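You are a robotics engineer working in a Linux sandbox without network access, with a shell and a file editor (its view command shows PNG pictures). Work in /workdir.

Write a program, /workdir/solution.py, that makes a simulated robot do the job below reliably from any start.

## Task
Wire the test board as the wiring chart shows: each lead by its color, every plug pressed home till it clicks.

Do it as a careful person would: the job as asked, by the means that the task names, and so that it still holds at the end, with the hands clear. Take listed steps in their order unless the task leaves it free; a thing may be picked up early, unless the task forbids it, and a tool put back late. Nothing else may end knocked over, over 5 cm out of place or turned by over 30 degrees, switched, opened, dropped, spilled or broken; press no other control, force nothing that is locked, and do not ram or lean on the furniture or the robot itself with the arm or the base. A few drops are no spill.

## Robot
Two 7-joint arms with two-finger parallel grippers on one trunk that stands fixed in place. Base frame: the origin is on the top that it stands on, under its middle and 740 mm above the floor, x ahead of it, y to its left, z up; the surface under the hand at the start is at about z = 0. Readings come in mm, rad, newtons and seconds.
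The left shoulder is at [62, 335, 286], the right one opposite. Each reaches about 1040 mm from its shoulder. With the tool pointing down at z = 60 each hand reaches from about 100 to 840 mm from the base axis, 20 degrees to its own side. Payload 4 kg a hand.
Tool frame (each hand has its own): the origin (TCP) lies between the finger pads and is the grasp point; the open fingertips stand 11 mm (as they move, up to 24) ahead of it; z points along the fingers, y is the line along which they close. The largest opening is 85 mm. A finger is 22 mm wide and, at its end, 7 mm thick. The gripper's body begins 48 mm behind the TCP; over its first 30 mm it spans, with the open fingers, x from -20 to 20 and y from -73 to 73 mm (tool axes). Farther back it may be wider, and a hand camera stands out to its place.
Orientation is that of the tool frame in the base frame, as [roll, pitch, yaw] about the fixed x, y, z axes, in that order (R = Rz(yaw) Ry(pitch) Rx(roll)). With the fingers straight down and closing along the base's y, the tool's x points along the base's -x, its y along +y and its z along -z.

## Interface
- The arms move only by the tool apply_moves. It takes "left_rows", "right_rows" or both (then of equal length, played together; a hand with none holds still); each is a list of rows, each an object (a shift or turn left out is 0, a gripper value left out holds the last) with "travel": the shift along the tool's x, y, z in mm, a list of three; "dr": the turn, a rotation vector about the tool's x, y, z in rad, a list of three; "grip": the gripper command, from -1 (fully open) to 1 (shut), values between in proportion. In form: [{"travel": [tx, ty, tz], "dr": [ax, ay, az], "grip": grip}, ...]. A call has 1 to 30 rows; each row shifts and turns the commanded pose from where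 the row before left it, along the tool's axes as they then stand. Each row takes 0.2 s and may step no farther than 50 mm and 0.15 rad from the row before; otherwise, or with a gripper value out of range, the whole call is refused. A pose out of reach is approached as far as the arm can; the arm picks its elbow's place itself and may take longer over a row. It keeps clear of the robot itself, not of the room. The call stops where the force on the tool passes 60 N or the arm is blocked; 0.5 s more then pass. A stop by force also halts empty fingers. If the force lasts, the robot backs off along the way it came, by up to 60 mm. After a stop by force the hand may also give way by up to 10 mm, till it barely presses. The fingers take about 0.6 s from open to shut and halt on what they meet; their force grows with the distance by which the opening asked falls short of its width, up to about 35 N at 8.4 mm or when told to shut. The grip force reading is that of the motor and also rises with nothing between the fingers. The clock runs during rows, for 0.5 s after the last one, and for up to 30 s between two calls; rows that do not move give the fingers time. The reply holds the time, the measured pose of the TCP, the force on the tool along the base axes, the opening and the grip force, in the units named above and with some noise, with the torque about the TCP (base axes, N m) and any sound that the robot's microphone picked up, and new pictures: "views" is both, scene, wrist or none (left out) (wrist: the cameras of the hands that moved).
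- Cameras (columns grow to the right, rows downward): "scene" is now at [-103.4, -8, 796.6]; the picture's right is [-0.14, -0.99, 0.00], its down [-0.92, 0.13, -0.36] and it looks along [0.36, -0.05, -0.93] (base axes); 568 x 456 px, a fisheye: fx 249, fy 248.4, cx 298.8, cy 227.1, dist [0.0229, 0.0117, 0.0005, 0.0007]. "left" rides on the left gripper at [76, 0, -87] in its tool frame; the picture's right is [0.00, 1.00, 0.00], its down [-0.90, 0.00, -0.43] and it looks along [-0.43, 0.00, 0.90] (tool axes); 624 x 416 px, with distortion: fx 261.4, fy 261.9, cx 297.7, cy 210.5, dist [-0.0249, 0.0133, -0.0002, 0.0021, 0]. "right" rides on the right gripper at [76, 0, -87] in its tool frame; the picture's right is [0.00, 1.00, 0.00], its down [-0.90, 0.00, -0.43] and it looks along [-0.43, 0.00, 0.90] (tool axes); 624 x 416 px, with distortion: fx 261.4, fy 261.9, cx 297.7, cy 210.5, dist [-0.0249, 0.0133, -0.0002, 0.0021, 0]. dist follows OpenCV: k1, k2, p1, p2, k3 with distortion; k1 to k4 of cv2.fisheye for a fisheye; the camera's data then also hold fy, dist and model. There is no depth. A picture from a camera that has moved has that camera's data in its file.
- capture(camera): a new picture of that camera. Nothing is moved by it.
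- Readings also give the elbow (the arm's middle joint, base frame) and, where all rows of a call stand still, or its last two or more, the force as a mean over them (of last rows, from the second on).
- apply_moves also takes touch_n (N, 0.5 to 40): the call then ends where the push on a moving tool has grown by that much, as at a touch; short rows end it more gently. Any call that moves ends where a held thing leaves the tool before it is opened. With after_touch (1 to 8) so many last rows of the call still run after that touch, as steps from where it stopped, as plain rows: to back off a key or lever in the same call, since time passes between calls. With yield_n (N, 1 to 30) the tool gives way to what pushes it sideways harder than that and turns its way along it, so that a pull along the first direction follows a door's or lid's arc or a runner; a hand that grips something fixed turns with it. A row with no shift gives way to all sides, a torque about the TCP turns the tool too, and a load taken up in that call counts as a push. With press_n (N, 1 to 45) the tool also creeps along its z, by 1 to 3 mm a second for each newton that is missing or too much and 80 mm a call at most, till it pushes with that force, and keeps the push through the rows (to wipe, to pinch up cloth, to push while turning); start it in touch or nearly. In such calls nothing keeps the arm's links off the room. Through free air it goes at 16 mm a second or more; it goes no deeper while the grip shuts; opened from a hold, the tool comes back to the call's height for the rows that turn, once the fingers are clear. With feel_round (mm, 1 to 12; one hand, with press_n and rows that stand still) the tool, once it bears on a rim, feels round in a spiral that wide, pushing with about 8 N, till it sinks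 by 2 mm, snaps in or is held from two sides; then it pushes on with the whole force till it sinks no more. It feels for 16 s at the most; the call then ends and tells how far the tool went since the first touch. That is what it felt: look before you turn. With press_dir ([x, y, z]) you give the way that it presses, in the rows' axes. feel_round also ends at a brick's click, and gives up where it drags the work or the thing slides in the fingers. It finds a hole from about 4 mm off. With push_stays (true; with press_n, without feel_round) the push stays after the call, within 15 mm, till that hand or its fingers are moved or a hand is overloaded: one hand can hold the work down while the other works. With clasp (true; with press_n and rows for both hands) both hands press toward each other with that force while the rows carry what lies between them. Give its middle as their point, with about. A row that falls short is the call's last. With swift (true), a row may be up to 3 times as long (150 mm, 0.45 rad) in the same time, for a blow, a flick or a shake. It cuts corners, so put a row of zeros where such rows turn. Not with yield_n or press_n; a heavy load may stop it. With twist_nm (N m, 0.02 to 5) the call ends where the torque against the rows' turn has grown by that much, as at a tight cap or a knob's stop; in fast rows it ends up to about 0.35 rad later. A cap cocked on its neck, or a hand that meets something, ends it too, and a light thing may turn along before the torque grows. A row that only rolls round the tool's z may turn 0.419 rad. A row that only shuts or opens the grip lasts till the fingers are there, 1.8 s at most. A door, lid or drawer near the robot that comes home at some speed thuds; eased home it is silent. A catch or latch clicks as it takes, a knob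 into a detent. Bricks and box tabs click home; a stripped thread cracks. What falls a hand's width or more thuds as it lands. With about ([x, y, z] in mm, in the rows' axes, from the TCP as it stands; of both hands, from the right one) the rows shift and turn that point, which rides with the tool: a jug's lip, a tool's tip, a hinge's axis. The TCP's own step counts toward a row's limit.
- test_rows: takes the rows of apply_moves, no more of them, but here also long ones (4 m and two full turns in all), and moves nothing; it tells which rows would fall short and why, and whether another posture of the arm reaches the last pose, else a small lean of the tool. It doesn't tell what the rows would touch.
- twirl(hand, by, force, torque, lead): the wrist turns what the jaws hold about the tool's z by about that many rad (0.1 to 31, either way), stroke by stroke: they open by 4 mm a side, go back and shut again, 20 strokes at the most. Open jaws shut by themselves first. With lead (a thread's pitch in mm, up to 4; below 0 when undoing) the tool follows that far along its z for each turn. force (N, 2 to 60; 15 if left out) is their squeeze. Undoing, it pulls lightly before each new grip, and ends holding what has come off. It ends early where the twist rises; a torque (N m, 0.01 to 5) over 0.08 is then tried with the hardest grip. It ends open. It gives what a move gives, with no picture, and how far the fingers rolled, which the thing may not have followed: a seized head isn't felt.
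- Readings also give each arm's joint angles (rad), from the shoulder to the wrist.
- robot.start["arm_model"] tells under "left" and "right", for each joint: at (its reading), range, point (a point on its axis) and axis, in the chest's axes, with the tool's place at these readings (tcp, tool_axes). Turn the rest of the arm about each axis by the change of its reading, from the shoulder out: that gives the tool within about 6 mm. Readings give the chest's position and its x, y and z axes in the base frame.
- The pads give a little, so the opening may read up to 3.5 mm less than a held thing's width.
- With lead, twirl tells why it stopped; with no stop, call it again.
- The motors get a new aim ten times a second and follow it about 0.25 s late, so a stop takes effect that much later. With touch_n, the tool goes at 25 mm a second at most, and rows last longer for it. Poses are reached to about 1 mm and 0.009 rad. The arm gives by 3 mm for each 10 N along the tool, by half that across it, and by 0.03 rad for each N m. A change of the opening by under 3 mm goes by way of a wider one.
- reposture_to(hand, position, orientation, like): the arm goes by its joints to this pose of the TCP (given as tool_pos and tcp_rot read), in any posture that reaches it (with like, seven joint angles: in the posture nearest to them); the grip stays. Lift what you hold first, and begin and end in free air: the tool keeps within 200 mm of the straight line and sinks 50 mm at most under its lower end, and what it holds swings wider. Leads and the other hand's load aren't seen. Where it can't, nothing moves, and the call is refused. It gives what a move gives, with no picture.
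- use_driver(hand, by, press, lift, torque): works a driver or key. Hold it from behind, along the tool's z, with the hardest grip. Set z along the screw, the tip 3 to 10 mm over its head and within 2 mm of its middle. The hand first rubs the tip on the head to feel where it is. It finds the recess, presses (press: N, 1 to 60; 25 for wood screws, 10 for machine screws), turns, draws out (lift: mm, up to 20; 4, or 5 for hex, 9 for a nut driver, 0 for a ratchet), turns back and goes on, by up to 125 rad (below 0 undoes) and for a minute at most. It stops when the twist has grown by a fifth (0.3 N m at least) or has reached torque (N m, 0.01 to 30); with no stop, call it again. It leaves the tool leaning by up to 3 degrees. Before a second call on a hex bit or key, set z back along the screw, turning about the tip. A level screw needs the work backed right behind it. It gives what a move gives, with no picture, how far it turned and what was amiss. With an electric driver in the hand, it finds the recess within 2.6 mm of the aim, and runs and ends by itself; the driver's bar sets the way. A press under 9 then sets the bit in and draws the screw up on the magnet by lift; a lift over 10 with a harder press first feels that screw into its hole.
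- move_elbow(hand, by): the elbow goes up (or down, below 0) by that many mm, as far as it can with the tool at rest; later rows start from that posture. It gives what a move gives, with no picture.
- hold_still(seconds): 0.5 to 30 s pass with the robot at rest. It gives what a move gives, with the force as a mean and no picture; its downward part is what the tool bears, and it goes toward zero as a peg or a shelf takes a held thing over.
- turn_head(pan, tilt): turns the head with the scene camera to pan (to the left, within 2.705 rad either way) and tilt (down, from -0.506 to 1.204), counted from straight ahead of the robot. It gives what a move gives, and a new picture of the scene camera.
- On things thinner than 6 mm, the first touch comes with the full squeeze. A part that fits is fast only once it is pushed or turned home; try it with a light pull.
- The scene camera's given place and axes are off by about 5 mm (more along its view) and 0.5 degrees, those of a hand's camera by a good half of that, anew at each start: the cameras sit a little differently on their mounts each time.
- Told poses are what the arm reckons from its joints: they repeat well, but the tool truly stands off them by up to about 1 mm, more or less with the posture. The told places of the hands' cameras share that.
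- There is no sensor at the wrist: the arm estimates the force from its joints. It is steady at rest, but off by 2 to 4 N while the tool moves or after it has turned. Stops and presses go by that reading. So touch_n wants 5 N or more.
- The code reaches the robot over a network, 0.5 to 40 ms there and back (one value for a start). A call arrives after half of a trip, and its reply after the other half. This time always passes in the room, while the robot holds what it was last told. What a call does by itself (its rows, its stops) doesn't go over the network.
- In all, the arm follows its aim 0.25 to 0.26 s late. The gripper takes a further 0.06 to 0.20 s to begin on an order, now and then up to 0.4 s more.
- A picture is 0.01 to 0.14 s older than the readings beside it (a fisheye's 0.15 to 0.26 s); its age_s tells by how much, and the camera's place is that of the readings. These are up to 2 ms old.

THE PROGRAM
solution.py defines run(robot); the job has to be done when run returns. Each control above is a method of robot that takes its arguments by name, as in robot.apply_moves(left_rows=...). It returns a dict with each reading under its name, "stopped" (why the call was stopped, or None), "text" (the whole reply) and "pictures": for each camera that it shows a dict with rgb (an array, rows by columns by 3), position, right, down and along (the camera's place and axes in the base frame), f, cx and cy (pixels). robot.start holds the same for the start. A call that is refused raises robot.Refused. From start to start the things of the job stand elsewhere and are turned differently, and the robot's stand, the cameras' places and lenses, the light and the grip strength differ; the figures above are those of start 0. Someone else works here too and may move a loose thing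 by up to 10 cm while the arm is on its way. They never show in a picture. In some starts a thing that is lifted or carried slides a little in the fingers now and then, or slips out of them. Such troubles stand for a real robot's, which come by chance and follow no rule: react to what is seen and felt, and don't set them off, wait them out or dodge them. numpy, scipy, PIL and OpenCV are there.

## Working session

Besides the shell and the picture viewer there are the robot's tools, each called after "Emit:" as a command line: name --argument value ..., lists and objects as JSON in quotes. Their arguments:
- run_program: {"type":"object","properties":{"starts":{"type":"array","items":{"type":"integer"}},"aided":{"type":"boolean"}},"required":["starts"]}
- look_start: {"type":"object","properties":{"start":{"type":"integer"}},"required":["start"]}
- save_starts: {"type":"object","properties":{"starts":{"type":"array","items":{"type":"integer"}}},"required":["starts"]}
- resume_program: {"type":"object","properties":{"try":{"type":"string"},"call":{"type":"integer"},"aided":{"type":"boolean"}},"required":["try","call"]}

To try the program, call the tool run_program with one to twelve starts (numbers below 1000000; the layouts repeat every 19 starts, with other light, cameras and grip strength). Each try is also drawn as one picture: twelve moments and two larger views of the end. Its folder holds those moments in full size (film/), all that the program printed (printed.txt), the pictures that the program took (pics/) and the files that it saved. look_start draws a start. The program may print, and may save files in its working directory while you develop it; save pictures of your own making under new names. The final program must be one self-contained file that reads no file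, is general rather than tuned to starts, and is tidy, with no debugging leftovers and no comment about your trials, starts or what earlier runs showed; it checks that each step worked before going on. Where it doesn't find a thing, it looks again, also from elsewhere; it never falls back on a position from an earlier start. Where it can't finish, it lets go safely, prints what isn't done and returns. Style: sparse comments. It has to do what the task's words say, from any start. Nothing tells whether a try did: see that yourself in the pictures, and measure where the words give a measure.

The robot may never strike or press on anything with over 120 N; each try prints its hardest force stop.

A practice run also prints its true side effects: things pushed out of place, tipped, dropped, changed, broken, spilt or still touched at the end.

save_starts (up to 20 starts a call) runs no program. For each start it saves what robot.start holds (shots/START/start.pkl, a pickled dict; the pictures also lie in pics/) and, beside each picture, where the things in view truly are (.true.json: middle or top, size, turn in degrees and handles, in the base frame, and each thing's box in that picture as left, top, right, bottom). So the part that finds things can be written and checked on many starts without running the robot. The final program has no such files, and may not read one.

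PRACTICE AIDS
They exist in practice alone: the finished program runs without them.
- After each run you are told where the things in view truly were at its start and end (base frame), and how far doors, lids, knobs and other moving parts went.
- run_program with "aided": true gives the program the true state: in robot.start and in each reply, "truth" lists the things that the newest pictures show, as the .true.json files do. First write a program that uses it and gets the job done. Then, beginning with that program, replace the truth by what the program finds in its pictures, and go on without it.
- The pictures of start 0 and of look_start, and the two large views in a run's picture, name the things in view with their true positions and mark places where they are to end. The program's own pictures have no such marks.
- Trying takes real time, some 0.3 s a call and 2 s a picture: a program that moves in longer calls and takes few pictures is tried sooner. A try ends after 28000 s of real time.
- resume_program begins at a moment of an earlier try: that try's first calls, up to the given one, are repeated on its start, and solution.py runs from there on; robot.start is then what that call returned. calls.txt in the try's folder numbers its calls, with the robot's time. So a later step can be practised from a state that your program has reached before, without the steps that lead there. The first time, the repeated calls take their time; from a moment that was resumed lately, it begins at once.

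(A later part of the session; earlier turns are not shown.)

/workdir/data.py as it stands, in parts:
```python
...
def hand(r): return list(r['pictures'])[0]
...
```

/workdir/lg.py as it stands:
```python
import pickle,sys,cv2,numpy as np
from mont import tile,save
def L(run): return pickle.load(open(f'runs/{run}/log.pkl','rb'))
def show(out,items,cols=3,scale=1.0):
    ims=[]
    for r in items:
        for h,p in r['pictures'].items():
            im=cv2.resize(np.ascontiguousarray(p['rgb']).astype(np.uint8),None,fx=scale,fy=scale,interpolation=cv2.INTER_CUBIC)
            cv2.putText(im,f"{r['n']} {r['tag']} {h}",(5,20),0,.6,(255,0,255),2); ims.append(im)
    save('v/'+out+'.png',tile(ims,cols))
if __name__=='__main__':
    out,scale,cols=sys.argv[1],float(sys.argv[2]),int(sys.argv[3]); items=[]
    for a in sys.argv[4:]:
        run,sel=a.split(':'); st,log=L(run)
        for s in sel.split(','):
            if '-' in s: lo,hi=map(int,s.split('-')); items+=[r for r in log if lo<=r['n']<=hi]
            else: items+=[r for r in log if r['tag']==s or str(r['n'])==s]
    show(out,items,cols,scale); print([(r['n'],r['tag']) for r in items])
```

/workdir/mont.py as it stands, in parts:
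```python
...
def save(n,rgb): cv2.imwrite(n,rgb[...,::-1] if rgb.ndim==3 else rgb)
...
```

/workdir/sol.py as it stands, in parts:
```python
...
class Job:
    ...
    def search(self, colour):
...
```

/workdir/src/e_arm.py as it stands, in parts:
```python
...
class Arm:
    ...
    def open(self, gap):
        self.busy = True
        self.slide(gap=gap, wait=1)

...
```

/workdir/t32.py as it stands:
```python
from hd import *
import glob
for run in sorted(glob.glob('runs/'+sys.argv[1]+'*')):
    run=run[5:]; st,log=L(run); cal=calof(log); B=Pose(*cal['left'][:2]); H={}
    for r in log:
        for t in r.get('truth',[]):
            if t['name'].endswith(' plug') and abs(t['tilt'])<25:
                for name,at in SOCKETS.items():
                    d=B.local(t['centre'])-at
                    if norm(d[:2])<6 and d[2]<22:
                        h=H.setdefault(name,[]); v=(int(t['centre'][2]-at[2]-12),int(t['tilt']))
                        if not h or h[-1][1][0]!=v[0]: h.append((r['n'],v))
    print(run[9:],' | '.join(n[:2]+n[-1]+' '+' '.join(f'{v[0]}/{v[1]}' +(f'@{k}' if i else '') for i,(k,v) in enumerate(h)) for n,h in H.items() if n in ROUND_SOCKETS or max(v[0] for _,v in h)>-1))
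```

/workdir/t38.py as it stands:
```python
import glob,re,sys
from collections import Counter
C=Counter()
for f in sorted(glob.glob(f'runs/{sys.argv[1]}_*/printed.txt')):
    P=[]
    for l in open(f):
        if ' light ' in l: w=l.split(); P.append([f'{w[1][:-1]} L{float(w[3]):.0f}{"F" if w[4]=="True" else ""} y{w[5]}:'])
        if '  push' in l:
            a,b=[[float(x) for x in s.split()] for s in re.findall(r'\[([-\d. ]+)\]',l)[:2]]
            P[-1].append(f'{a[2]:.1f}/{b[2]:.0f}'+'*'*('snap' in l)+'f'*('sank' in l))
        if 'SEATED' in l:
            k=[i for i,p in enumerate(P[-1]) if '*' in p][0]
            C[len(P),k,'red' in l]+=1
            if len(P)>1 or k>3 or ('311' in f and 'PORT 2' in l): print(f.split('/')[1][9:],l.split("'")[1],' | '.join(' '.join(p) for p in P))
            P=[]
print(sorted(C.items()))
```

```bash
cd /workdir && grep -n 'review' runs/045_start420/printed.txt | head -16 | cut -c1-100; grep -n '#6[23][0-9]\]' runs/045_start420/printed.txt | grep -v review | cut -c1-200; python3 t32.py 045 | cut -c1-330; grep 'review.*\*' runs/045_*/printed.txt | awk '$NF>-0.02' | cut -c10-
```

```text
193:[1179 #597] review POWER 0.74 -0.046
194:[1188 #603] review POWER* 0.54 0.090
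195:[1188 #603] review BATTERY 0.78 -0.034
196:[1188 #603] review PORT 2 0.81 -0.031
197:[1196 #609] review PORT 2* 0.80 -0.112
198:[1196 #609] review LEFT MOTOR 0.80 0.030
199:[1210 #617] review LEFT MOTOR* 0.89 -0.170
200:[1210 #617] review PORT 3 0.80 0.075
201:[1222 #624] review PORT 3* 0.82 -0.140
202:[1222 #624] review RIGHT MOTOR 0.85 -0.176
203:[1222 #624] review INTAKE MOTOR 0.85 -0.145
204:[1222 #624] review PORT 5 0.62 -0.036
205:[1222 #624] review BUMP SWITCH 0.73 -0.618
206:[1222 #624] review PORT 8 0.38 -0.047
209:[1264 #647] review POWER 0.09 0.004
210:[1264 #647] review BATTERY 0.87 -0.091
207:!! [1246 #635] apply_moves None pop []
311 POR 0/1 | BAY 0/0
406 POR 1/2 | BAY 0/0 | PO2 1/3 -1/3@596
410 POR 0/0 | BAY 0/0
414 POR 0/1 | BAY 0/1
415 POR 0/0 | BAY 0/0
416 POR 0/1 | BAY 1/2
417 POR 0/0 | BAY 0/0
418 POR 1/3 | BAY 0/0
419 POR 0/0 1/2@1139 | BAY 0/0
420 POR 0/2 | BAY 0/0 1/4@340 0/2@847 | RIR -1/1 0/10@1333 1/4@1342 4/10@1345 -1/1@1477 | PO3 -1/3 1/7@1360 3/9@1830 -1/1@2134 | PO4 2/13
421 BUH -1/1 0/9@486 -1/0@551 | PO8 -1/3 1/6@497 | RIR -1/0 2/3@458 -1/0@686 | POR 1/3 | BAY 1/2
91 POR 0/1 | BAY 0/1
start417/printed.txt:[991 #516] review POWER* 0.57 -0.000
start419/printed.txt:[2416 #1221] review POWER* 0.49 0.000
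start420/printed.txt:[1188 #603] review POWER* 0.54 0.090
start420/printed.txt:[2012 #1013] review BATTERY* 0.00 0.000
start420/printed.txt:[2051 #1038] review PORT 8* 0.00 0.000
start420/printed.txt:[2318 #1161] review POWER* 0.07 0.002
start420/printed.txt:[2874 #1442] review RIGHT MOTOR* 0.79 0.076
start420/printed.txt:[3401 #1708] review PORT 3* 0.70 -0.012
start420/printed.txt:[3842 #1909] review PORT 3* 0.54 0.043
start420/printed.txt:[3978 #1984] review PORT 3* 0.56 0.029
start420/printed.txt:[4164 #2075] review PORT 3* 0.56 0.075
start421/printed.txt:[995 #507] review BUMP SWITCH* 0.14 -0.018
```

```bash
cd /workdir && sed -n '/#188\]/,/#300\]/p' runs/045_start419/printed.txt | cut -c1-190 | head -70; python3 t38.py 045 | cut -c1-400
```

```text
[385 #188] search red [[506.0, -279.0, 8.0]]
[390 #190] inspect r red []
[395 #192] inspect r red ['0.96 [ 503.8 -279.6   10.1] h124 [-0.3 -0.   1. ]']
[395 #192]  plans ['BATTERY r 4.8 (22, 1.3) 32 cr0.0/25']
([0.  0.3 0. ] 0.99)[409 #197]  hover 0.00 [ 503.9 -279.2   10.1] h125 [-0.3 -0.   1. ] ([504.0, -278.0, 11.0], 214.0, 77)
([0.  0.3 0.4] 1.00)[410 #198]  hover 0.00 [ 503.9 -279.    10.5] h125 [-0.3 -0.   1. ] ([504.0, -278.0, 11.0], 214.0, 77)
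([ 0.4 -0.  -0.5] 0.98)[413 #200]  hover 0.00 [ 504.3 -279.    10. ] h125 [-0.2  0.1  1. ] ([504.0, -278.0, 11.0], 214.0, 77)
[420 #204]  held gap 14.1 [ 0.4  0.  22.5] 72.5 tilt 77 true [-1.5  0.  21.5] 77 126.0
[427 #206]  station [ 78.  -63.6  64.7] -90 w0.1
    [ 0.   1.1 -2.4] 14.2 lag 0.7    [ 0.   1.1 -2.4] 14.2 lag 0.7[437 #213]  held gap 14.1 [-5.3  0.  23. ] -5.0 tilt 20 true [-2.5  0.4 22.1] 97 90.0
[442 #216]  held gap 14.1 [-5.7  0.  23. ] 17.5 tilt 22 true [-1.9  0.3 22.2] 77 -90.0
[444 #218]  held gap 14.1 [-1.7  0.  23. ] 5.0 tilt 12 true [-1.5 -0.4 22.3] 55 -90.0
[445 #219] light 17 False -90
[447 #220]   push [-0.7 -0.5 -1.2] [-1.3 -2.8  4. ] None 
[449 #221]   push [ 0.5 -1.3 -1.4] [-3.3 -5.4 16.4] None 
[451 #222]   push [ 1.  -1.7 -1.4] [-3.  -4.5 15.8] None 
[454 #224]  held gap 14.1 [-4.1  0.  23. ] -2.5 tilt 7 true [-1.4 -0.3 21.9] 68 -91.0
[458 #226]  held gap 14.1 [-3.3  0.  23. ] -7.5 tilt 5 true [-2.  -0.3 21.7] 75 -151.0
[460 #228]  held gap 14.1 [-2.5  0.  23. ] 0.0 tilt 7 true [-1.9 -0.5 22.3] 80 -150.0
[462 #229] light 17 False -150
[464 #230]   push [ 0.5  0.3 -2.1] [ 0.4 -0.3  3.3] None 
[466 #231]   push [ 1.4  0.3 -2.3] [-2.8 -2.1 17.7] None 
[467 #232]   push [ 1.9  0.1 -2.1] [-2.9 -2.6 16.1] None 
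[471 #234]  held gap 14.1 [-3.3  0.  23. ] -7.5 tilt 8 true [-1.6  0.5 21.9] 72 -151.0
[476 #236]  station [ 78.  -66.3  70.1] -90 w0.1
    [-1.3  2.8 -1.2] 13.9 lag -0.1    [-1.3  2.8 -1.2] 13.9 lag -0.1[487 #243]  held gap 14.1 [-3.4  0.  21.9] -2.5 tilt 23 true [-1.8  0.3 22.3] 97 91.0
[496 #246]  held gap 14.1 [-1.8  0.  21.9] -2.5 tilt 0 true [-1.5  0.2 21.9] 75 149.0
[498 #248]  held gap 14.1 [-1.8  0.  21.9] -7.5 tilt 5 true [-1.9 -0.3 21.9] 75 149.0
[502 #250] light 17 False 150
[504 #251]   push [-0.1  0.3 -2.1] [0.2 0.  3.8] None 
[506 #252]   push [ 0.4  0.7 -2.1] [-1.7 -2.1 16.7] None 
[507 #253]   push [ 0.8  1.3 -2.1] [-0.8 -2.5 18.4] None 
[511 #255]  held gap 14.1 [-3.   0.  21.9] -5.0 tilt 2 true [-1.2  0.1 22.3] 80 150.0
[519 #258]  held gap 14.1 [-2.2  0.  21.9] 0.0 tilt 5 true [-1.5 -0.2 21.5] 77 -92.0
[522 #260]  held gap 14.1 [-3.   0.  21.9] 0.0 tilt 0 true [-1.4  0.4 21.9] 72 -91.0
[525 #262] light 17 True -90
[527 #263]   push [-0.2 -0.1 -0.7] [-0.4 -0.5  3.6] None 
[529 #264]   push [ 1.  -1.4 -1.2] [-3.2 -3.8 19.6] None 
[544 #265]   push [ -2.6 -10.   -1. ] [1.  6.2 6.6] None 
[548 #267]  held gap 14.1 [-3.8  0.  21.9] -2.5 tilt 2 true [-2.2 -0.3 22. ] 73 -92.0
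[550 #268]  station [ 78.  -65.1  69.3] -90 w0.1
    [-0.6  0.6 -2.9] 14.2 lag 0.6    [-0.6  0.6 -2.9] 14.2 lag 0.6[560 #275]  held gap 14.1 [-2.  0. 21.] 0.0 tilt 25 true [-1.9  0.4 22.4] 98 90.0
[565 #278]  held gap 14.1 [ 0.  0. 21.] 2.5 tilt 3 true [-1.6 -0.2 22.9] 75 -32.0
[567 #280]  held gap 14.1 [ 0.4  0.  21. ] 2.5 tilt 0 true [-1.7  0.5 22.1] 73 -31.0
[568 #281] light 17 True -30
[570 #282]   push [ 0.4 -0.3  0.6] [-0.9 -0.7 -0.6] None  the force on the tool changed
[572 #283]   push [-0.2 -1.3  0.2] [-5.9 -1.7 19.5] None 
[589 #284]   push [-0.8 -0.5  0.4] [ 2.8 -2.3  6.3] None 
[592 #285]   push [ 0.7 -1.5  0. ] [-2.9 -3.8 19.8] None 
[595 #286]   push [ 0.1 -2.8  1. ] [ 1.2 -2.9 19.3] None 
[600 #287]   push [ 2.5 -3.8 -0.5] [-0.9 -0.3 19. ] None 
[606 #288]   push [ 0.7 -4.4  1.5] [ 0.3 -0.5 22.2] None 
[609 #289]   push [ 1.9 -4.6  0.4] [-2.2 -0.1 19.7] None 
[613 #291]  held gap 14.1 [ 0.  0. 21.] 2.5 tilt 0 true [-1.1  0.2 22.6] 73 -32.0
The red lead: the plug didn't click into BATTERY.
[622 #296] laid [179.1 -40.   16.1] -30.639007835087774 14.1
[634 #304] inspect r red []
[640 #307] inspect r red ['0.97 [185.6 -38.4   7.8] h-20 [-0.  -0.1  1. ]']
[640 #307]  plans ['BATTERY r 1.7 (30, 1.3) 32 cr0.0/26']
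([ 0.1 -0.  -0. ] 1.00)[648 #311]  hover 0.00 [185.7 -38.5   7.7] h-20 [-0.  -0.1  1. ] ([186.0, -37.0, 7.0], 161.0, 90)
([ 0.1  0.2 -0.2] 1.00)[650 #312]  hover 0.00 [185.8 -38.3   7.5] h-20 [-0.  -0.1  1. ] ([186.0, -37.0, 7.0], 161.0, 90)
([ 0.3  0.1 -0.1] 1.00)[652 #314]  hover 0.00 [186.1 -38.1   7.4] h-20 [ 0.  -0.1  1. ] ([186.0, -37.0, 7.0], 161.0, 90)
[662 #318]  held gap 16.0 [-1.5  0.  22.9] 60.0 tilt 90 true [-1.7 -0.2 22.4] 91 70.0
[670 #321]  station [ 78.  -58.7  67.9] -90 w0.0
    [-0.5  0.6 -0.9] 17.9 lag 0.7    [-0.5  0.6 -0.9] 17.9 lag 0.7[683 #328]  held gap 16.0 [-1.6  0.  22.1] -2.5 tilt 23 true [-1.9 -0.5 22.9] 85 0.0
[687 #331]  held gap 16.0 [-1.2  0.  22.1] -2.5 tilt 0 true [-1.3  0.4 23.3] 63 0.0
[689 #333]  held gap 16.0 [-1.2  0.  22.1] -2.5 tilt 0 true [-1.5 -0.3 23.2] 63 0.0
[690 #334] light 17 False -90
[692 #335]   push [0.7 0.2 0.4] [ 0.2 -0.2  1.5] None  the force on the tool changed
[695 #336]   push [ 1.8 -1.   0.3] [-3.2 -2.2 17. ] None 
311 BUMP SWITCH #255 L17 y180: 3.6/-2 1.2/17 1.2/17 | #265 L17 y0: 13.9/2 -1.8/0*f -2.1/21
311 PORT 2 #396 L17 y180: 4.8/-1 -0.7/17* -0.4/18
406 PORT 3 #591 L17 y-90: 15.7/1 8.8/1f 8.4/16 | #601 L17 y-90: 13.8/1 9.0/0f | #619 L17 y90: 2.3/-2 -2.5/18* -2.6/21
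416 BUMP SWITCH #278 L17 y0: 12.8/2 10.6/7 | #287 L17 y180: 3.0/0 -2.5/16* -2.6/17
416 PORT 8 #363 L17 y0: 15.3/1 13.7/8 | #373 L17 y180: 6.2/0 -0.4/13* -0.9/18
416 LEFT MOTOR #419 L17 y180: 16.0/0 12.1/13 | #428 L17 y180: 4.3/-2 -0.7/19* -0.7/20
419 POWER #219 L17 y-90: -1.2/4 -1.4/16 -1.4/16 | #229 L17 y-150: -2.1/3 -2.3/18 -2.1/16 | #250 L17 y150: -2.1/4 -2.1/17 -2.1/18 | #262 L17F y-90: -0.7/4 -1.2/20 -1.0/7 | #281 L17F y-30: 0.6/-1 0.2/20 0.4/6 0.0/20 1.0/19 -0.5/19 1.5/22 0.4/20 | #334 L17 y-90: 0.4/2 0.3/17 0.3/17 | #344 L17 y-150: 1.1/1 0.9/17 0.9/17 | #365 L17 y150: 2.7/2 2.5/18 2.5/17 | #386 L17F y-90: 0.0/2 -0.3/19 -0.4/8 | #407
420 BUMP SWITCH #298 L17 y180: 9.9/-0 9.6/7 | #307 L17 y180: 9.2/2 2.5/-0f 2.1/17 | #328 L17 y0: 9.9/0 -1.9/2*f -2.2/20
420 PORT 3 #2090 L17 y-90: 12.6/-1 3.1/-0f 2.8/17 | #2100 L17 y-90: 9.4/-1 2.6/0f 1.5/16 | #2122 L17 y90: 7.0/-1 1.5/18* 1.3/19
[((1, 2, False), 96), ((1, 2, True), 26), ((2, 2, False), 4), ((3, 2, False), 3), ((16, 2, True), 1)]
```

```bash
cd /workdir && cat > t44.py <<'E'
import glob,re,sys,collections
import numpy as np
D=collections.defaultdict(list)
for f in sorted(glob.glob('runs/0[2-4]*/printed.txt')):
    Ls=open(f).read().split('\n'); prev=None
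    for i,l in enumerate(Ls):
        if ' held gap' in l and 'station' not in Ls[i-1]: prev=l
        if ' station' in l and i+1<len(Ls) and 'true' in Ls[i+1]:
            p=[float(x) for x in re.findall(r'station \[([-\d. ]+)\]',l)[0].split()]; h=l.split(']')[-1].split()[0]
            m=re.search(r'held gap ([\d.]+) \[[^]]*\] ([-\d.]+) tilt (\d+) true \[[^]]*\] (\d+)',Ls[i+1])
            if not m: continue
            s,t,tt=float(m[2]),int(m[3]),int(m[4])
            D[round(p[0]/20)*20,round(p[1]/20)*20,h].append((tt-t+s,s,f[5:17],l.split()[1]))
for k,v in sorted(D.items()):
    print(k,len(v),'median',np.median([x[0] for x in v]),[x for x in v if abs(x[0]-x[1])>25][:5])
E
python3 t44.py | cut -c1-330
```

```text
(-100, -60, '-180') 6 median 12.5 []
(-100, -60, '180') 8 median 12.25 []
(-100, -40, '-180') 1 median 10.0 []
(-100, -20, '-180') 3 median 7.5 []
(-100, -20, '180') 3 median 11.0 []
(-100, 0, '180') 2 median 10.5 []
(-100, 40, '-180') 1 median 11.0 []
(-100, 40, '180') 4 median 8.5 []
(-80, -160, '180') 3 median 6.0 []
(-80, -140, '-180') 2 median 67.25 [(59.5, -2.5, '028_start69/', '#267]'), (75.0, 0.0, '028_start69/', '#364]')]
(-80, -140, '179') 1 median 9.5 []
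(-80, -140, '180') 2 median 9.0 []
(-80, -60, '-180') 4 median 8.25 []
(-80, -60, '179') 1 median 7.5 []
(-80, -60, '180') 4 median 14.5 []
(-80, -40, '180') 1 median 11.0 []
(-80, -20, '180') 2 median 7.0 []
(-80, 0, '180') 1 median 3.5 []
(-80, 20, '180') 1 median 12.0 []
(-80, 40, '-180') 2 median 10.5 []
(-80, 40, '180') 7 median 7.0 []
(-80, 60, '-180') 1 median 4.0 []
(-60, -160, '180') 4 median 4.25 [(7.0, 35.0, '045_start91/', '#525]')]
(-60, -140, '180') 2 median 7.5 [(4.5, 47.5, '045_start414', '#434]')]
(-60, -100, '-90') 1 median 16.5 []
(-60, -80, '-90') 12 median 5.5 []
(-60, -80, '-91') 1 median -1.0 []
(-60, 80, '90') 2 median 7.0 []
(-60, 140, '-180') 1 median 2.5 []
(-60, 140, '180') 3 median 6.0 []
(-40, -200, '-90') 11 median 15.5 [(57.5, -2.5, '028_start69/', '#333]')]
(-40, -180, '-90') 83 median 9.5 [(44.0, -5.0, '028_start69/', '#235]')]
(-40, -180, '-91') 3 median 11.0 []
(-40, -120, '89') 1 median 8.0 []
(-40, -120, '90') 2 median 4.25 []
(-40, -100, '90') 1 median 6.0 []
(-40, 120, '-90') 2 median 2.25 []
(-40, 180, '87') 2 median 3.25 []
(-40, 180, '90') 41 median 4.5 []
(-40, 180, '91') 1 median 9.5 []
(-40, 200, '87') 1 median 8.0 []
(-40, 200, '90') 1 median 13.5 []
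(-20, -160, '0') 50 median 4.25 [(51.5, -22.5, '028_start27/', '#307]')]
(-20, -140, '0') 24 median 7.5 []
(-20, -80, '-90') 6 median 8.5 []
(-20, 80, '87') 1 median 0.0 []
(-20, 80, '90') 15 median 5.5 []
(-20, 140, '-3') 1 median -15.5 []
(-20, 140, '0') 3 median 4.0 []
(-20, 160, '-1') 1 median 6.0 []
(-20, 160, '0') 13 median 7.0 []
(0, -80, '-90') 19 median 9.5 []
(0, 80, '87') 6 median 0.5 [(23.5, -7.5, '028_start42/', '#829]')]
(0, 80, '89') 1 median 6.0 []
(0, 80, '90') 19 median 5.0 []
(0, 100, '87') 1 median 9.0 []
(0, 100, '90') 1 median 11.0 []
(20, -60, '0') 13 median 5.0 []
(20, -40, '-1') 2 median 4.5 []
(20, -40, '0') 17 median 6.0 [(42.0, 5.0, '028_start27/', '#335]')]
(20, 20, '0') 1 median 64.0 [(64.0, 10.0, '044_start27/', '#357]')]
(20, 40, '0') 19 median 5.0 []
(20, 40, '1') 1 median 7.0 []
(20, 60, '0') 7 median 5.0 []
(40, -40, '-180') 5 median 9.0 []
(40, -40, '179') 2 median 12.25 []
(40, -40, '180') 9 median 11.5 []
(40, -20, '-180') 2 median 27.25 []
(40, -20, '180') 1 median 21.5 []
(40, 0, '-180') 5 median 14.5 [(73.5, -17.5, '044_start27/', '#335]')]
(40, 0, '180') 3 median 7.5 []
(40, 20, '180') 3 median 7.5 []
(40, 40, '-180') 2 median 2.5 []
(40, 40, '177') 1 median -0.5 []
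(40, 40, '180') 2 median 9.25 []
(40, 140, '-180') 1 median 6.0 []
(60, -60, '-90') 3 median 3.5 []
(60, 60, '90') 4 median 1.0 []
(60, 120, '-90') 4 median 9.25 []
(60, 120, '-91') 1 median 16.5 []
(60, 120, '-93') 1 median -2.5 []
(60, 180, '90') 44 median 3.5 []
(60, 180, '91') 1 median 6.0 []
(60, 200, '87') 1 median -3.5 []
(80, -80, '-90') 2 median 65.25 [(64.0, -5.0, '045_start419', '#475]'), (66.5, -2.5, '045_start419', '#507]')]
(80, -80, '-91') 1 median 7.5 []
(80, -60, '-90') 63 median 10.5 [(72.0, -5.0, '045_start419', '#206]'), (71.5, -2.5, '045_start419', '#236]'), (73.0, 0.0, '045_start419', '#268]'), (59.5, -2.5, '045_start419', '#321]'), (60.0, -5.0, '045_start419', '#351]')]
(80, -60, '-91') 2 median 12.75 []
(80, 60, '89') 1 median 0.0 []
(80, 60, '90') 36 median 5.25 []
(80, 60, '91') 1 median 11.5 []
(80, 80, '90') 1 median -3.5 []
(80, 140, '0') 2 median 7.75 []
(100, 20, '0') 1 median 8.5 []
(100, 40, '0') 17 median 7.5 []
```

```bash
cd /workdir && python3 - <<'E'
from hd import *
st,log=L('045_start419')
ims=[]
for n in (204,213,216,318,328,333):
    r=[r for r in log if r['n']==n][0]
    im=r['pictures'][hand(r)]['rgb'][130:416,170:430].copy(); ims.append(cv2.resize(im,None,fx=1.6,fy=1.6,interpolation=cv2.INTER_CUBIC))
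Image.fromarray(np.vstack([np.hstack(ims[:3]),np.hstack(ims[3:])])).save('v/a.png')
E
```

```text
(no output)
```

View /workdir/v/a.png

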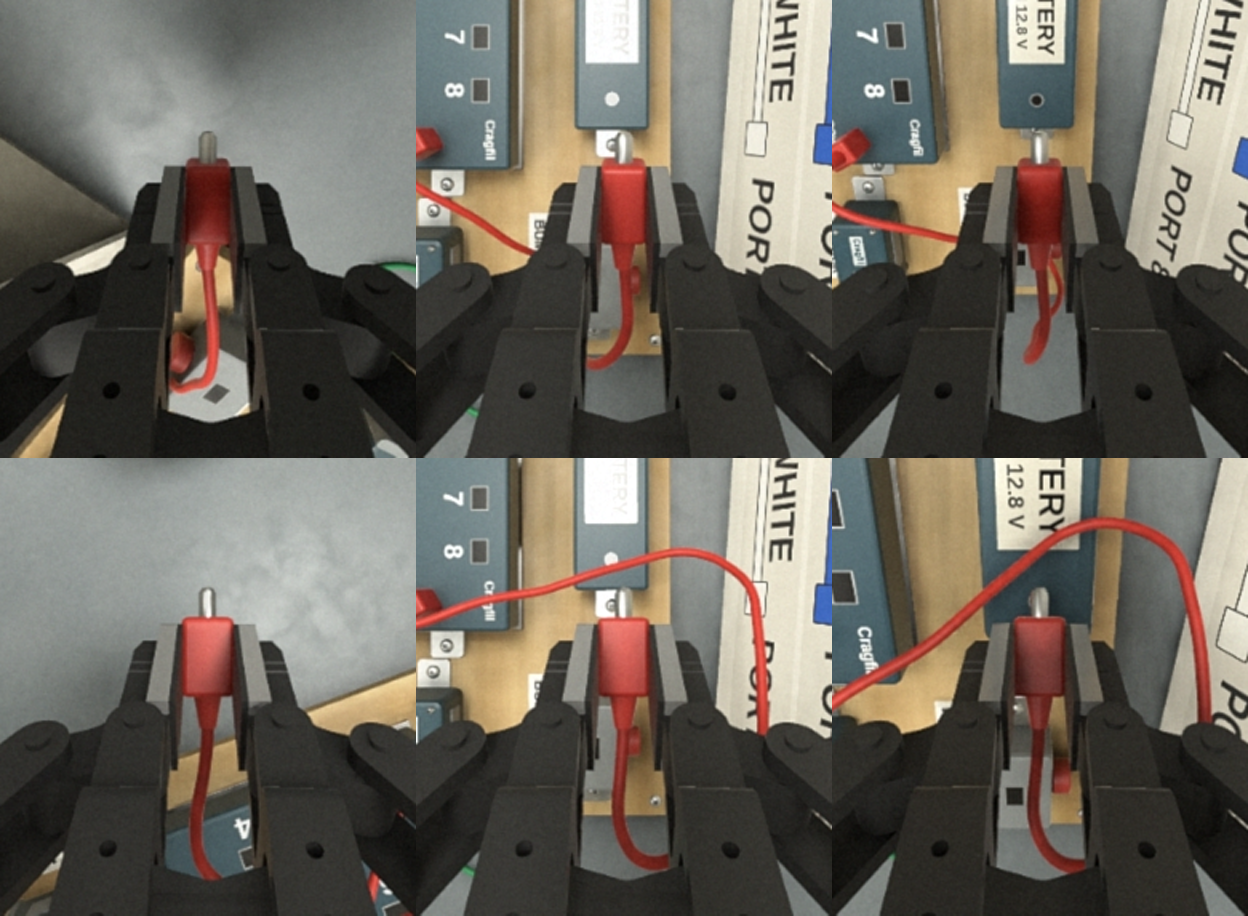

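```bash
cd /workdir && cat > t45.py <<'E'
import glob,re,sys,collections
for f in sorted(glob.glob('runs/04[45]*/printed.txt')):
    Ls=open(f).read().split('\n'); col=None
    for i,l in enumerate(Ls):
        if ' inspect ' in l: col=l.split()[4]
        if ' station' in l and 'true' in Ls[i+1]:
            p=[float(x) for x in re.findall(r'station \[([-\d. ]+)\]',l)[0].split()]
            m=re.search(r'held gap ([\d.]+) \[[^]]*\] ([-\d.]+) tilt (\d+) true \[[^]]*\] (\d+)',Ls[i+1])
            m0=re.search(r'held gap ([\d.]+) \[[^]]*\] ([-\d.]+) tilt',Ls[i-1])
            if m and m0 and ((p[0]>70 and p[1]<-50) or float(m0[2])>52 or '419' in f): print(f[5:17],l.split()[1],col,p,m0[1],m0[2],'->',m[2],'true',int(m[4])-int(m[3])+float(m[2]),Ls[i+1].split('lag')[0].strip(),Ls[i+1].split('lag')[1][:5])
E
python3 t45.py
```

```text
044_start27/ #116] red [78.0, -58.8, 73.4] 16.0 50.0 -> 10.0 true 8.0 [ 1.5 -7.6 -1.7] 14.4  6.7 
044_start27/ #435] white [-17.2, -137.0, 67.6] 16.4 65.0 -> 10.0 true 11.0 [ 5.9 -1.8 -1.3] 13.7  5.8 
044_start309 #72] red [-24.9, -137.0, 70.9] 16.0 55.0 -> 10.0 true 11.0 [ 4.4 -1.2 -0.1] 14.7  4.4 
044_start309 #118] red [78.0, -59.3, 72.8] 16.0 42.5 -> 5.0 true 7.0 [ 0.3 -3.8 -1.5] 15.4  3.5 
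044_start309 #357] yellow [-43.0, 182.5, 71.7] 16.0 55.0 -> 2.5 true 1.5 [-2.4  6.6  0.7] 14.9  4.1 
044_start309 #520] green [-94.7, -63.0, 64.0] 16.8 72.5 -> 20.0 true 22.0 [-7.9 -0.9  1.1] 14.1  5.6 
044_start311 #117] red [78.0, -57.8, 73.1] 14.1 45.0 -> 7.5 true 4.5 [-2.2 -2.9 -2.2] 7.2  1.8 
044_start311 #555] green [95.0, 39.0, 73.6] 14.7 57.5 -> 10.0 true 9.0 [ 0.5  0.5 -3. ] 7.2  0.9 
044_start312 #137] red [78.0, -56.3, 73.6] 15.9 55.0 -> 17.5 true 17.5 [ 0.3 -5.4 -2.3] 8.6  1.3 
044_start312 #363] white [-15.3, -165.0, 68.5] 15.9 67.5 -> 20.0 true 20.0 [ 5.4 -1.9 -0.2] 8.8  4.9 
044_start312 #533] green [-47.0, -182.9, 74.5] 15.9 52.5 -> 7.5 true 8.5 [-0.4 -4.9 -0.4] 9.1  -0.4
044_start406 #118] red [78.0, -57.8, 73.3] 13.9 47.5 -> 20.0 true 21.0 [ 0.8 -9.2 -0.9] 17.3  7.1 
044_start406 #140] red [78.0, -61.3, 70.3] 13.9 22.5 -> 10.0 true 10.0 [ 0.6 -6.1 -2.4] 16.6  4.3 
044_start406 #314] white [-43.0, -183.9, 71.9] 16.1 52.5 -> 10.0 true 11.0 [ 0.9 -4.6  0.8] 15.0  3.0 
044_start409 #115] red [78.0, -57.0, 73.1] 14.1 45.0 -> 7.5 true 6.5 [ 0.8 -8.5 -2. ] 12.9  5.8 
044_start409 #442] green [-21.9, -165.0, 72.3] 16.0 52.5 -> 7.5 true 7.5 [7.5 0.7 0.2] 12.7  3.8 
044_start409 #517] green [-93.9, -21.0, 65.5] 16.0 67.5 -> 12.5 true 13.5 [-6.8 -2.   1.5] 12.8  5.6 
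044_start410 #115] red [78.0, -55.9, 73.4] 15.9 50.0 -> 0.0 true 3.0 [-1.1 -1.9 -1.1] 8.9  0.9 
044_start410 #492] yellow [-43.0, 183.7, 69.8] 14.0 57.5 -> -2.5 true -1.5 [ 1.8 -1.  -3.4] 8.8  1.2 
044_start410 #571] yellow [78.0, 64.4, 66.0] 14.0 65.0 -> 2.5 true 4.5 [ 4.4 -0.2 -1.7] 9.0  1.0 
044_start410 #701] green [98.4, 39.0, 69.7] 15.9 52.5 -> 10.0 true 12.0 [ 2.9 -0.5  0.2] 9.0  1.3 
044_start42/ #286] yellow [-43.0, 184.4, 70.9] 15.9 55.0 -> 7.5 true 9.5 [1.4 6.7 2.4] 17.9  2.8 
044_start42/ #341] yellow [78.0, 68.4, 64.1] 13.9 72.5 -> 12.5 true 11.5 [0.8 9.3 1. ] 17.4  6.1 
044_start42/ #489] red [78.0, -58.2, 73.1] 15.9 45.0 -> 7.5 true 7.5 [-0.8 -7.3  0.5] 17.9  4.5 
044_start42/ #535] red [78.0, -58.8, 72.8] 15.9 42.5 -> 7.5 true 6.5 [-1.  -8.4  0. ] 18.2  3.2 
044_start69/ #121] red [78.0, -59.6, 73.1] 14.0 45.0 -> 15.0 true 16.0 [ 1.8 -3.9 -1.5] 10.5  3.0 
044_start69/ #469] green [-22.8, -165.0, 72.2] 15.9 52.5 -> 7.5 true 8.5 [4.7 0.4 1.2] 10.9  0.9 
044_start77/ #118] red [78.0, -57.4, 73.3] 14.0 47.5 -> 40.0 true 37.0 [ 3.6 -0.5 -0.8] 14.5  -0.1
044_start77/ #127] red [78.0, -57.8, 72.5] 14.0 40.0 -> 7.5 true 7.5 [ 1.5 -9.2 -2. ] 14.7  5.7 
044_start77/ #541] green [-47.0, -187.1, 68.9] 16.0 65.0 -> 17.5 true 21.5 [ 3.3 -6.8 -2.3] 14.9  4.6 
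044_start91/ #115] red [78.0, -56.9, 73.4] 14.1 50.0 -> 5.0 true 6.0 [-2.3 -4.9  1. ] 8.7  1.6 
044_start91/ #382] yellow [-43.0, 180.5, 74.5] 16.0 52.5 -> 5.0 true 4.0 [-2.3  1.3 -0.3] 9.7  0.3 
044_start91/ #425] yellow [78.0, 58.4, 70.4] 16.3 62.5 -> 0.0 true -1.0 [-1.3  4.   0.9] 8.9  1.5 
044_start91/ #470] green [-43.0, -184.6, 72.7] 16.0 52.5 -> 10.0 true 10.0 [-3.4  0.6 -0.6] 12.4  0.7 
044_start91/ #553] green [-96.4, -21.0, 64.2] 16.0 72.5 -> 22.5 true 25.5 [-8.4 -0.2  0.9] 12.1  4.9 
044_start94/ #117] red [78.0, -57.9, 73.3] 15.9 47.5 -> 7.5 true 7.5 [ 0.7 -5.  -2.4] 12.8  1.0 
044_start94/ #267] white [-22.5, -165.0, 71.2] 15.9 52.5 -> 7.5 true 8.5 [ 2.6 -1.3 -0.8] 12.3  1.5 
044_start94/ #360] yellow [-43.0, 184.4, 71.0] 15.9 52.5 -> 2.5 true 4.5 [-2.8  3.9  1.3] 12.1  2.0 
045_start311 #112] red [78.0, -61.2, 72.2] 14.1 37.5 -> 7.5 true 10.5 [ 0.8 -1.7 -1.7] 7.3  0.8 
045_start311 #538] green [99.4, 39.0, 70.6] 14.1 60.0 -> 10.0 true 11.0 [ 2.1  2.9 -1.9] 7.6  1.1 
045_start406 #118] red [78.0, -59.9, 72.8] 13.9 42.5 -> 17.5 true 17.5 [ -0.2 -10.7  -2.5] 17.0  6.1 
045_start406 #246] blue [17.3, 42.0, 66.2] 13.9 52.5 -> 5.0 true 5.0 [13.2  0.1 -2. ] 16.9  7.8 
045_start406 #336] white [-43.0, -192.4, 67.2] 16.1 70.0 -> 22.5 true 26.5 [ -0.5 -10.3   0.4] 15.0  4.9 
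045_start406 #390] white [-47.0, -187.7, 69.4] 13.9 52.5 -> 17.5 true 17.5 [ -0.6 -11.5  -2.3] 16.8  5.2 
045_start406 #576] green [97.4, 39.0, 68.5] 13.9 55.0 -> -2.5 true -3.5 [12.1  0.9  1.6] 16.8  6.5 
045_start410 #112] red [78.0, -56.5, 73.4] 14.0 50.0 -> 2.5 true 5.5 [ 1.9 -5.   0.1] 9.0  1.5 
045_start414 #116] red [78.0, -55.9, 73.5] 14.0 52.5 -> 2.5 true 5.5 [ 0.6 -4.1  0.8] 10.6  2.4 
045_start414 #385] yellow [78.0, 62.1, 68.9] 14.0 52.5 -> 2.5 true 4.5 [-2.   3.4  0.3] 10.3  2.7 
045_start414 #434] green [-66.3, -137.0, 71.5] 16.1 55.0 -> 47.5 true 4.5 [-2.1  0.3 -0.4] 10.5  0.8 
045_start414 #565] green [-89.6, -63.0, 65.8] 16.1 60.0 -> 17.5 true 12.5 [-5.2 -0.7  1.2] 10.1  3.4 
045_start415 #115] red [78.0, -55.5, 73.4] 14.1 50.0 -> 10.0 true 7.0 [-0.2 -8.7 -4.4] 17.6  5.8 
045_start416 #115] red [78.0, -58.0, 73.4] 14.0 50.0 -> 22.5 true 10.5 [  0.9 -10.7  -3.6] 20.0  7.9 
045_start416 #124] red [78.0, -64.5, 69.7] 14.0 22.5 -> 10.0 true 11.0 [-1.  -4.8 -0.2] 18.7  2.3 
045_start416 #552] green [-89.0, -63.0, 66.1] 14.0 55.0 -> 12.5 true 10.5 [-10.6  -1.8  -3.1] 19.3  6.6 
045_start417 #117] red [78.0, -60.7, 73.1] 14.1 45.0 -> 5.0 true 7.0 [ -0.3 -10.   -1.6] 16.2  6.0 
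045_start417 #254] white [-22.2, -165.0, 71.1] 15.9 52.5 -> 7.5 true 8.5 [ 7.8 -0.3 -0.7] 15.3  4.7 
045_start417 #298] white [-21.5, -165.0, 68.9] 14.1 55.0 -> 5.0 true 6.0 [ 9.  -0.6  0.1] 15.4  5.6 
045_start417 #345] yellow [-43.0, 184.1, 70.6] 15.9 55.0 -> 7.5 true 6.5 [ 3.  11.6  2.2] 15.3  4.4 
045_start417 #387] yellow [78.0, 66.6, 65.5] 14.1 67.5 -> 10.0 true 9.0 [ 3.2 15.5  0.6] 15.4  7.5 
045_start418 #305] red [78.0, -58.1, 73.3] 16.0 47.5 -> 15.0 true 17.0 [-0.3 -9.4 -4. ] 17.8  4.7 
045_start419 #74] red [14.8, -63.0, 71.1] 16.0 45.0 -> 52.5 true 41.5 [-0.1 -1.1  3.7] 17.5  0.4 
045_start419 #82] red [12.0, -42.0, 71.5] 16.0 52.5 -> 47.5 true 41.5 [-4.   0.8  0.4] 18.1  -0.4
045_start419 #90] red [13.6, -42.0, 71.3] 16.0 47.5 -> 47.5 true 41.5 [0.  0.2 1.6] 17.7  0.1 
045_start419 #123] red [-5.0, -80.1, 71.6] 16.0 55.0 -> 45.0 true 50.0 [-1.4  3.1 -3.2] 18.2  -0.8
045_start419 #132] red [-5.0, -82.0, 71.1] 16.0 45.0 -> 0.0 true 0.0 [ 0.  -8.9 -2.8] 17.5  7.3 
045_start419 #206] red [78.0, -63.6, 64.7] 14.1 72.5 -> -5.0 true 72.0 [ 0.   1.1 -2.4] 14.2  0.7 
045_start419 #236] red [78.0, -66.3, 70.1] 14.1 -7.5 -> -2.5 true 71.5 [-1.3  2.8 -1.2] 13.9  -0.1
045_start419 #268] red [78.0, -65.1, 69.3] 14.1 -2.5 -> 0.0 true 73.0 [-0.6  0.6 -2.9] 14.2  0.6 
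045_start419 #321] red [78.0, -58.7, 67.9] 16.0 60.0 -> -2.5 true 59.5 [-0.5  0.6 -0.9] 17.9  0.7 
045_start419 #351] red [78.0, -61.1, 67.1] 16.0 62.5 -> -5.0 true 60.0 [-1.8 -7.6 -5.9] 17.7  9.2 
045_start419 #372] red [78.0, -63.5, 67.0] 16.0 65.0 -> -2.5 true 61.5 [ 0.   1.2 -2.3] 17.8  -0.1
045_start419 #392] red [78.0, -67.4, 69.8] 16.0 0.0 -> -2.5 true 59.5 [-1.3 -6.4 -4.1] 17.9  6.5 
045_start419 #445] red [78.0, -60.8, 66.3] 16.0 67.5 -> -2.5 true 63.5 [-2.   2.6  0.2] 17.7  -0.5
045_start419 #475] red [78.0, -71.7, 67.3] 16.0 0.0 -> -5.0 true 64.0 [-0.1 -7.3 -2. ] 18.2  5.2 
045_start419 #507] red [78.0, -72.1, 65.9] 16.0 -2.5 -> -2.5 true 66.5 [ 0.5 -8.6 -2.4] 17.3  6.0 
045_start419 #626] blue [58.0, 183.9, 74.3] 16.0 47.5 -> 5.0 true 3.0 [-0.9 12.3 -0.3] 17.8  6.5 
045_start419 #670] blue [16.3, 42.0, 65.9] 14.1 52.5 -> -5.0 true -6.0 [11.9 -1.6 -1.9] 18.5  7.6 
045_start419 #718] white [-22.8, -165.0, 74.3] 16.0 47.5 -> 2.5 true -0.5 [ 7.5  0.6 -2. ] 18.0  6.2 
045_start419 #762] white [78.0, -62.1, 68.7] 14.1 47.5 -> 22.5 true 25.5 [-0.1 -7.9 -3.4] 14.0  6.8 
045_start419 #772] white [78.0, -64.6, 69.7] 14.1 22.5 -> 10.0 true 10.0 [-0.4 -8.2 -2.3] 14.0  5.6 
045_start419 #808] white [18.1, -42.0, 65.5] 14.1 55.0 -> 2.5 true 0.5 [ 8.7 -2.1 -1.7] 15.5  7.4 
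045_start419 #858] yellow [-43.0, 181.8, 73.2] 16.0 55.0 -> 10.0 true 9.0 [-2.9 11.5  1. ] 18.3  5.0 
045_start419 #901] yellow [-88.2, 42.0, 68.4] 16.0 52.5 -> 15.0 true 15.0 [-11.2   2.2  -1.3] 18.1  5.6 
045_start419 #948] green [-47.0, -190.3, 73.7] 16.0 40.0 -> 20.0 true 24.0 [-0.6 -9.2 -2.6] 18.1  5.8 
045_start419 #991] green [78.0, -64.3, 72.2] 16.0 37.5 -> 22.5 true 24.5 [-2.5 -7.6 -4. ] 17.4  5.7 
045_start419 #1001] green [78.0, -64.5, 71.5] 16.0 22.5 -> 10.0 true 10.0 [-2.2 -6.9 -1.7] 17.1  5.0 
045_start419 #1047] red [78.0, -57.8, 73.5] 16.0 52.5 -> 50.0 true 52.0 [-0.1  2.  -2.4] 17.8  -0.7
045_start419 #1056] red [78.0, -56.5, 73.4] 16.0 50.0 -> 50.0 true 51.0 [-0.5  2.1 -0.9] 18.3  -0.4
045_start419 #1065] red [78.0, -57.4, 73.4] 16.0 50.0 -> 47.5 true 50.5 [-0.9  1.7 -3.3] 17.7  -0.3
045_start419 #1182] red [78.0, -58.5, 73.3] 16.0 47.5 -> 15.0 true 15.0 [-2.4 -9.5 -4.3] 18.2  7.3 
045_start420 #115] red [78.0, -57.4, 73.1] 16.0 45.0 -> 0.0 true 0.0 [-2.3 -7.4 -0.4] 15.3  4.5 
045_start420 #239] blue [15.7, 63.0, 67.9] 16.0 55.0 -> 7.5 true 10.5 [ 4.7  1.3 -2.1] 15.2  4.8 
045_start420 #475] yellow [-67.0, 84.0, 68.0] 14.1 52.5 -> 2.5 true 1.5 [-2.9  3.8 -2.2] 14.9  3.6 
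045_start420 #521] green [-47.0, -185.5, 70.3] 16.0 55.0 -> 5.0 true 3.0 [-1.  -7.7  4. ] 15.6  3.8 
045_start421 #263] yellow [-43.0, 183.8, 72.3] 16.1 52.5 -> 5.0 true 6.0 [-0.7  5.1  0. ] 10.8  2.1 
045_start421 #352] green [-67.0, -84.2, 68.1] 16.1 52.5 -> 12.5 true 15.5 [ 1.8 -2.8 -2.7] 10.4  2.9 
045_start421 #525] white [78.0, -66.6, 66.0] 16.1 80.0 -> 15.0 true 20.0 [1.2 0.2 0.1] 10.9  0.5 
045_start421 #616] red [78.0, -55.9, 73.3] 16.1 47.5 -> 5.0 true 3.0 [ 2.9 -3.1 -2.1] 10.7  3.0 
045_start421 #704] green [99.4, 39.0, 69.7] 16.1 57.5 -> 5.0 true 7.0 [ 5.8 -0.1 -0.4] 10.6  3.2 
045_start91/ #115] red [78.0, -57.2, 73.3] 14.1 47.5 -> 2.5 true 4.5 [-2.3 -1.9  0. ] 8.8  0.7 
045_start91/ #367] yellow [-43.0, 192.7, 68.6] 16.0 70.0 -> 12.5 true 13.5 [-0.8  5.6  1. ] 12.5  4.3 
045_start91/ #483] yellow [-87.5, 42.0, 66.9] 14.1 57.5 -> 10.0 true 8.0 [-1.9  1.4  1.5] 9.2  0.5 
045_start91/ #525] green [-66.7, -151.0, 72.5] 16.0 52.5 -> 35.0 true 7.0 [-4.4 -0.8  1.5] 12.3  -0.1
045_start91/ #628] green [-94.3, -63.0, 64.4] 16.0 70.0 -> 10.0 true 12.0 [-6.8  0.  -0.5] 11.9  3.9 
```

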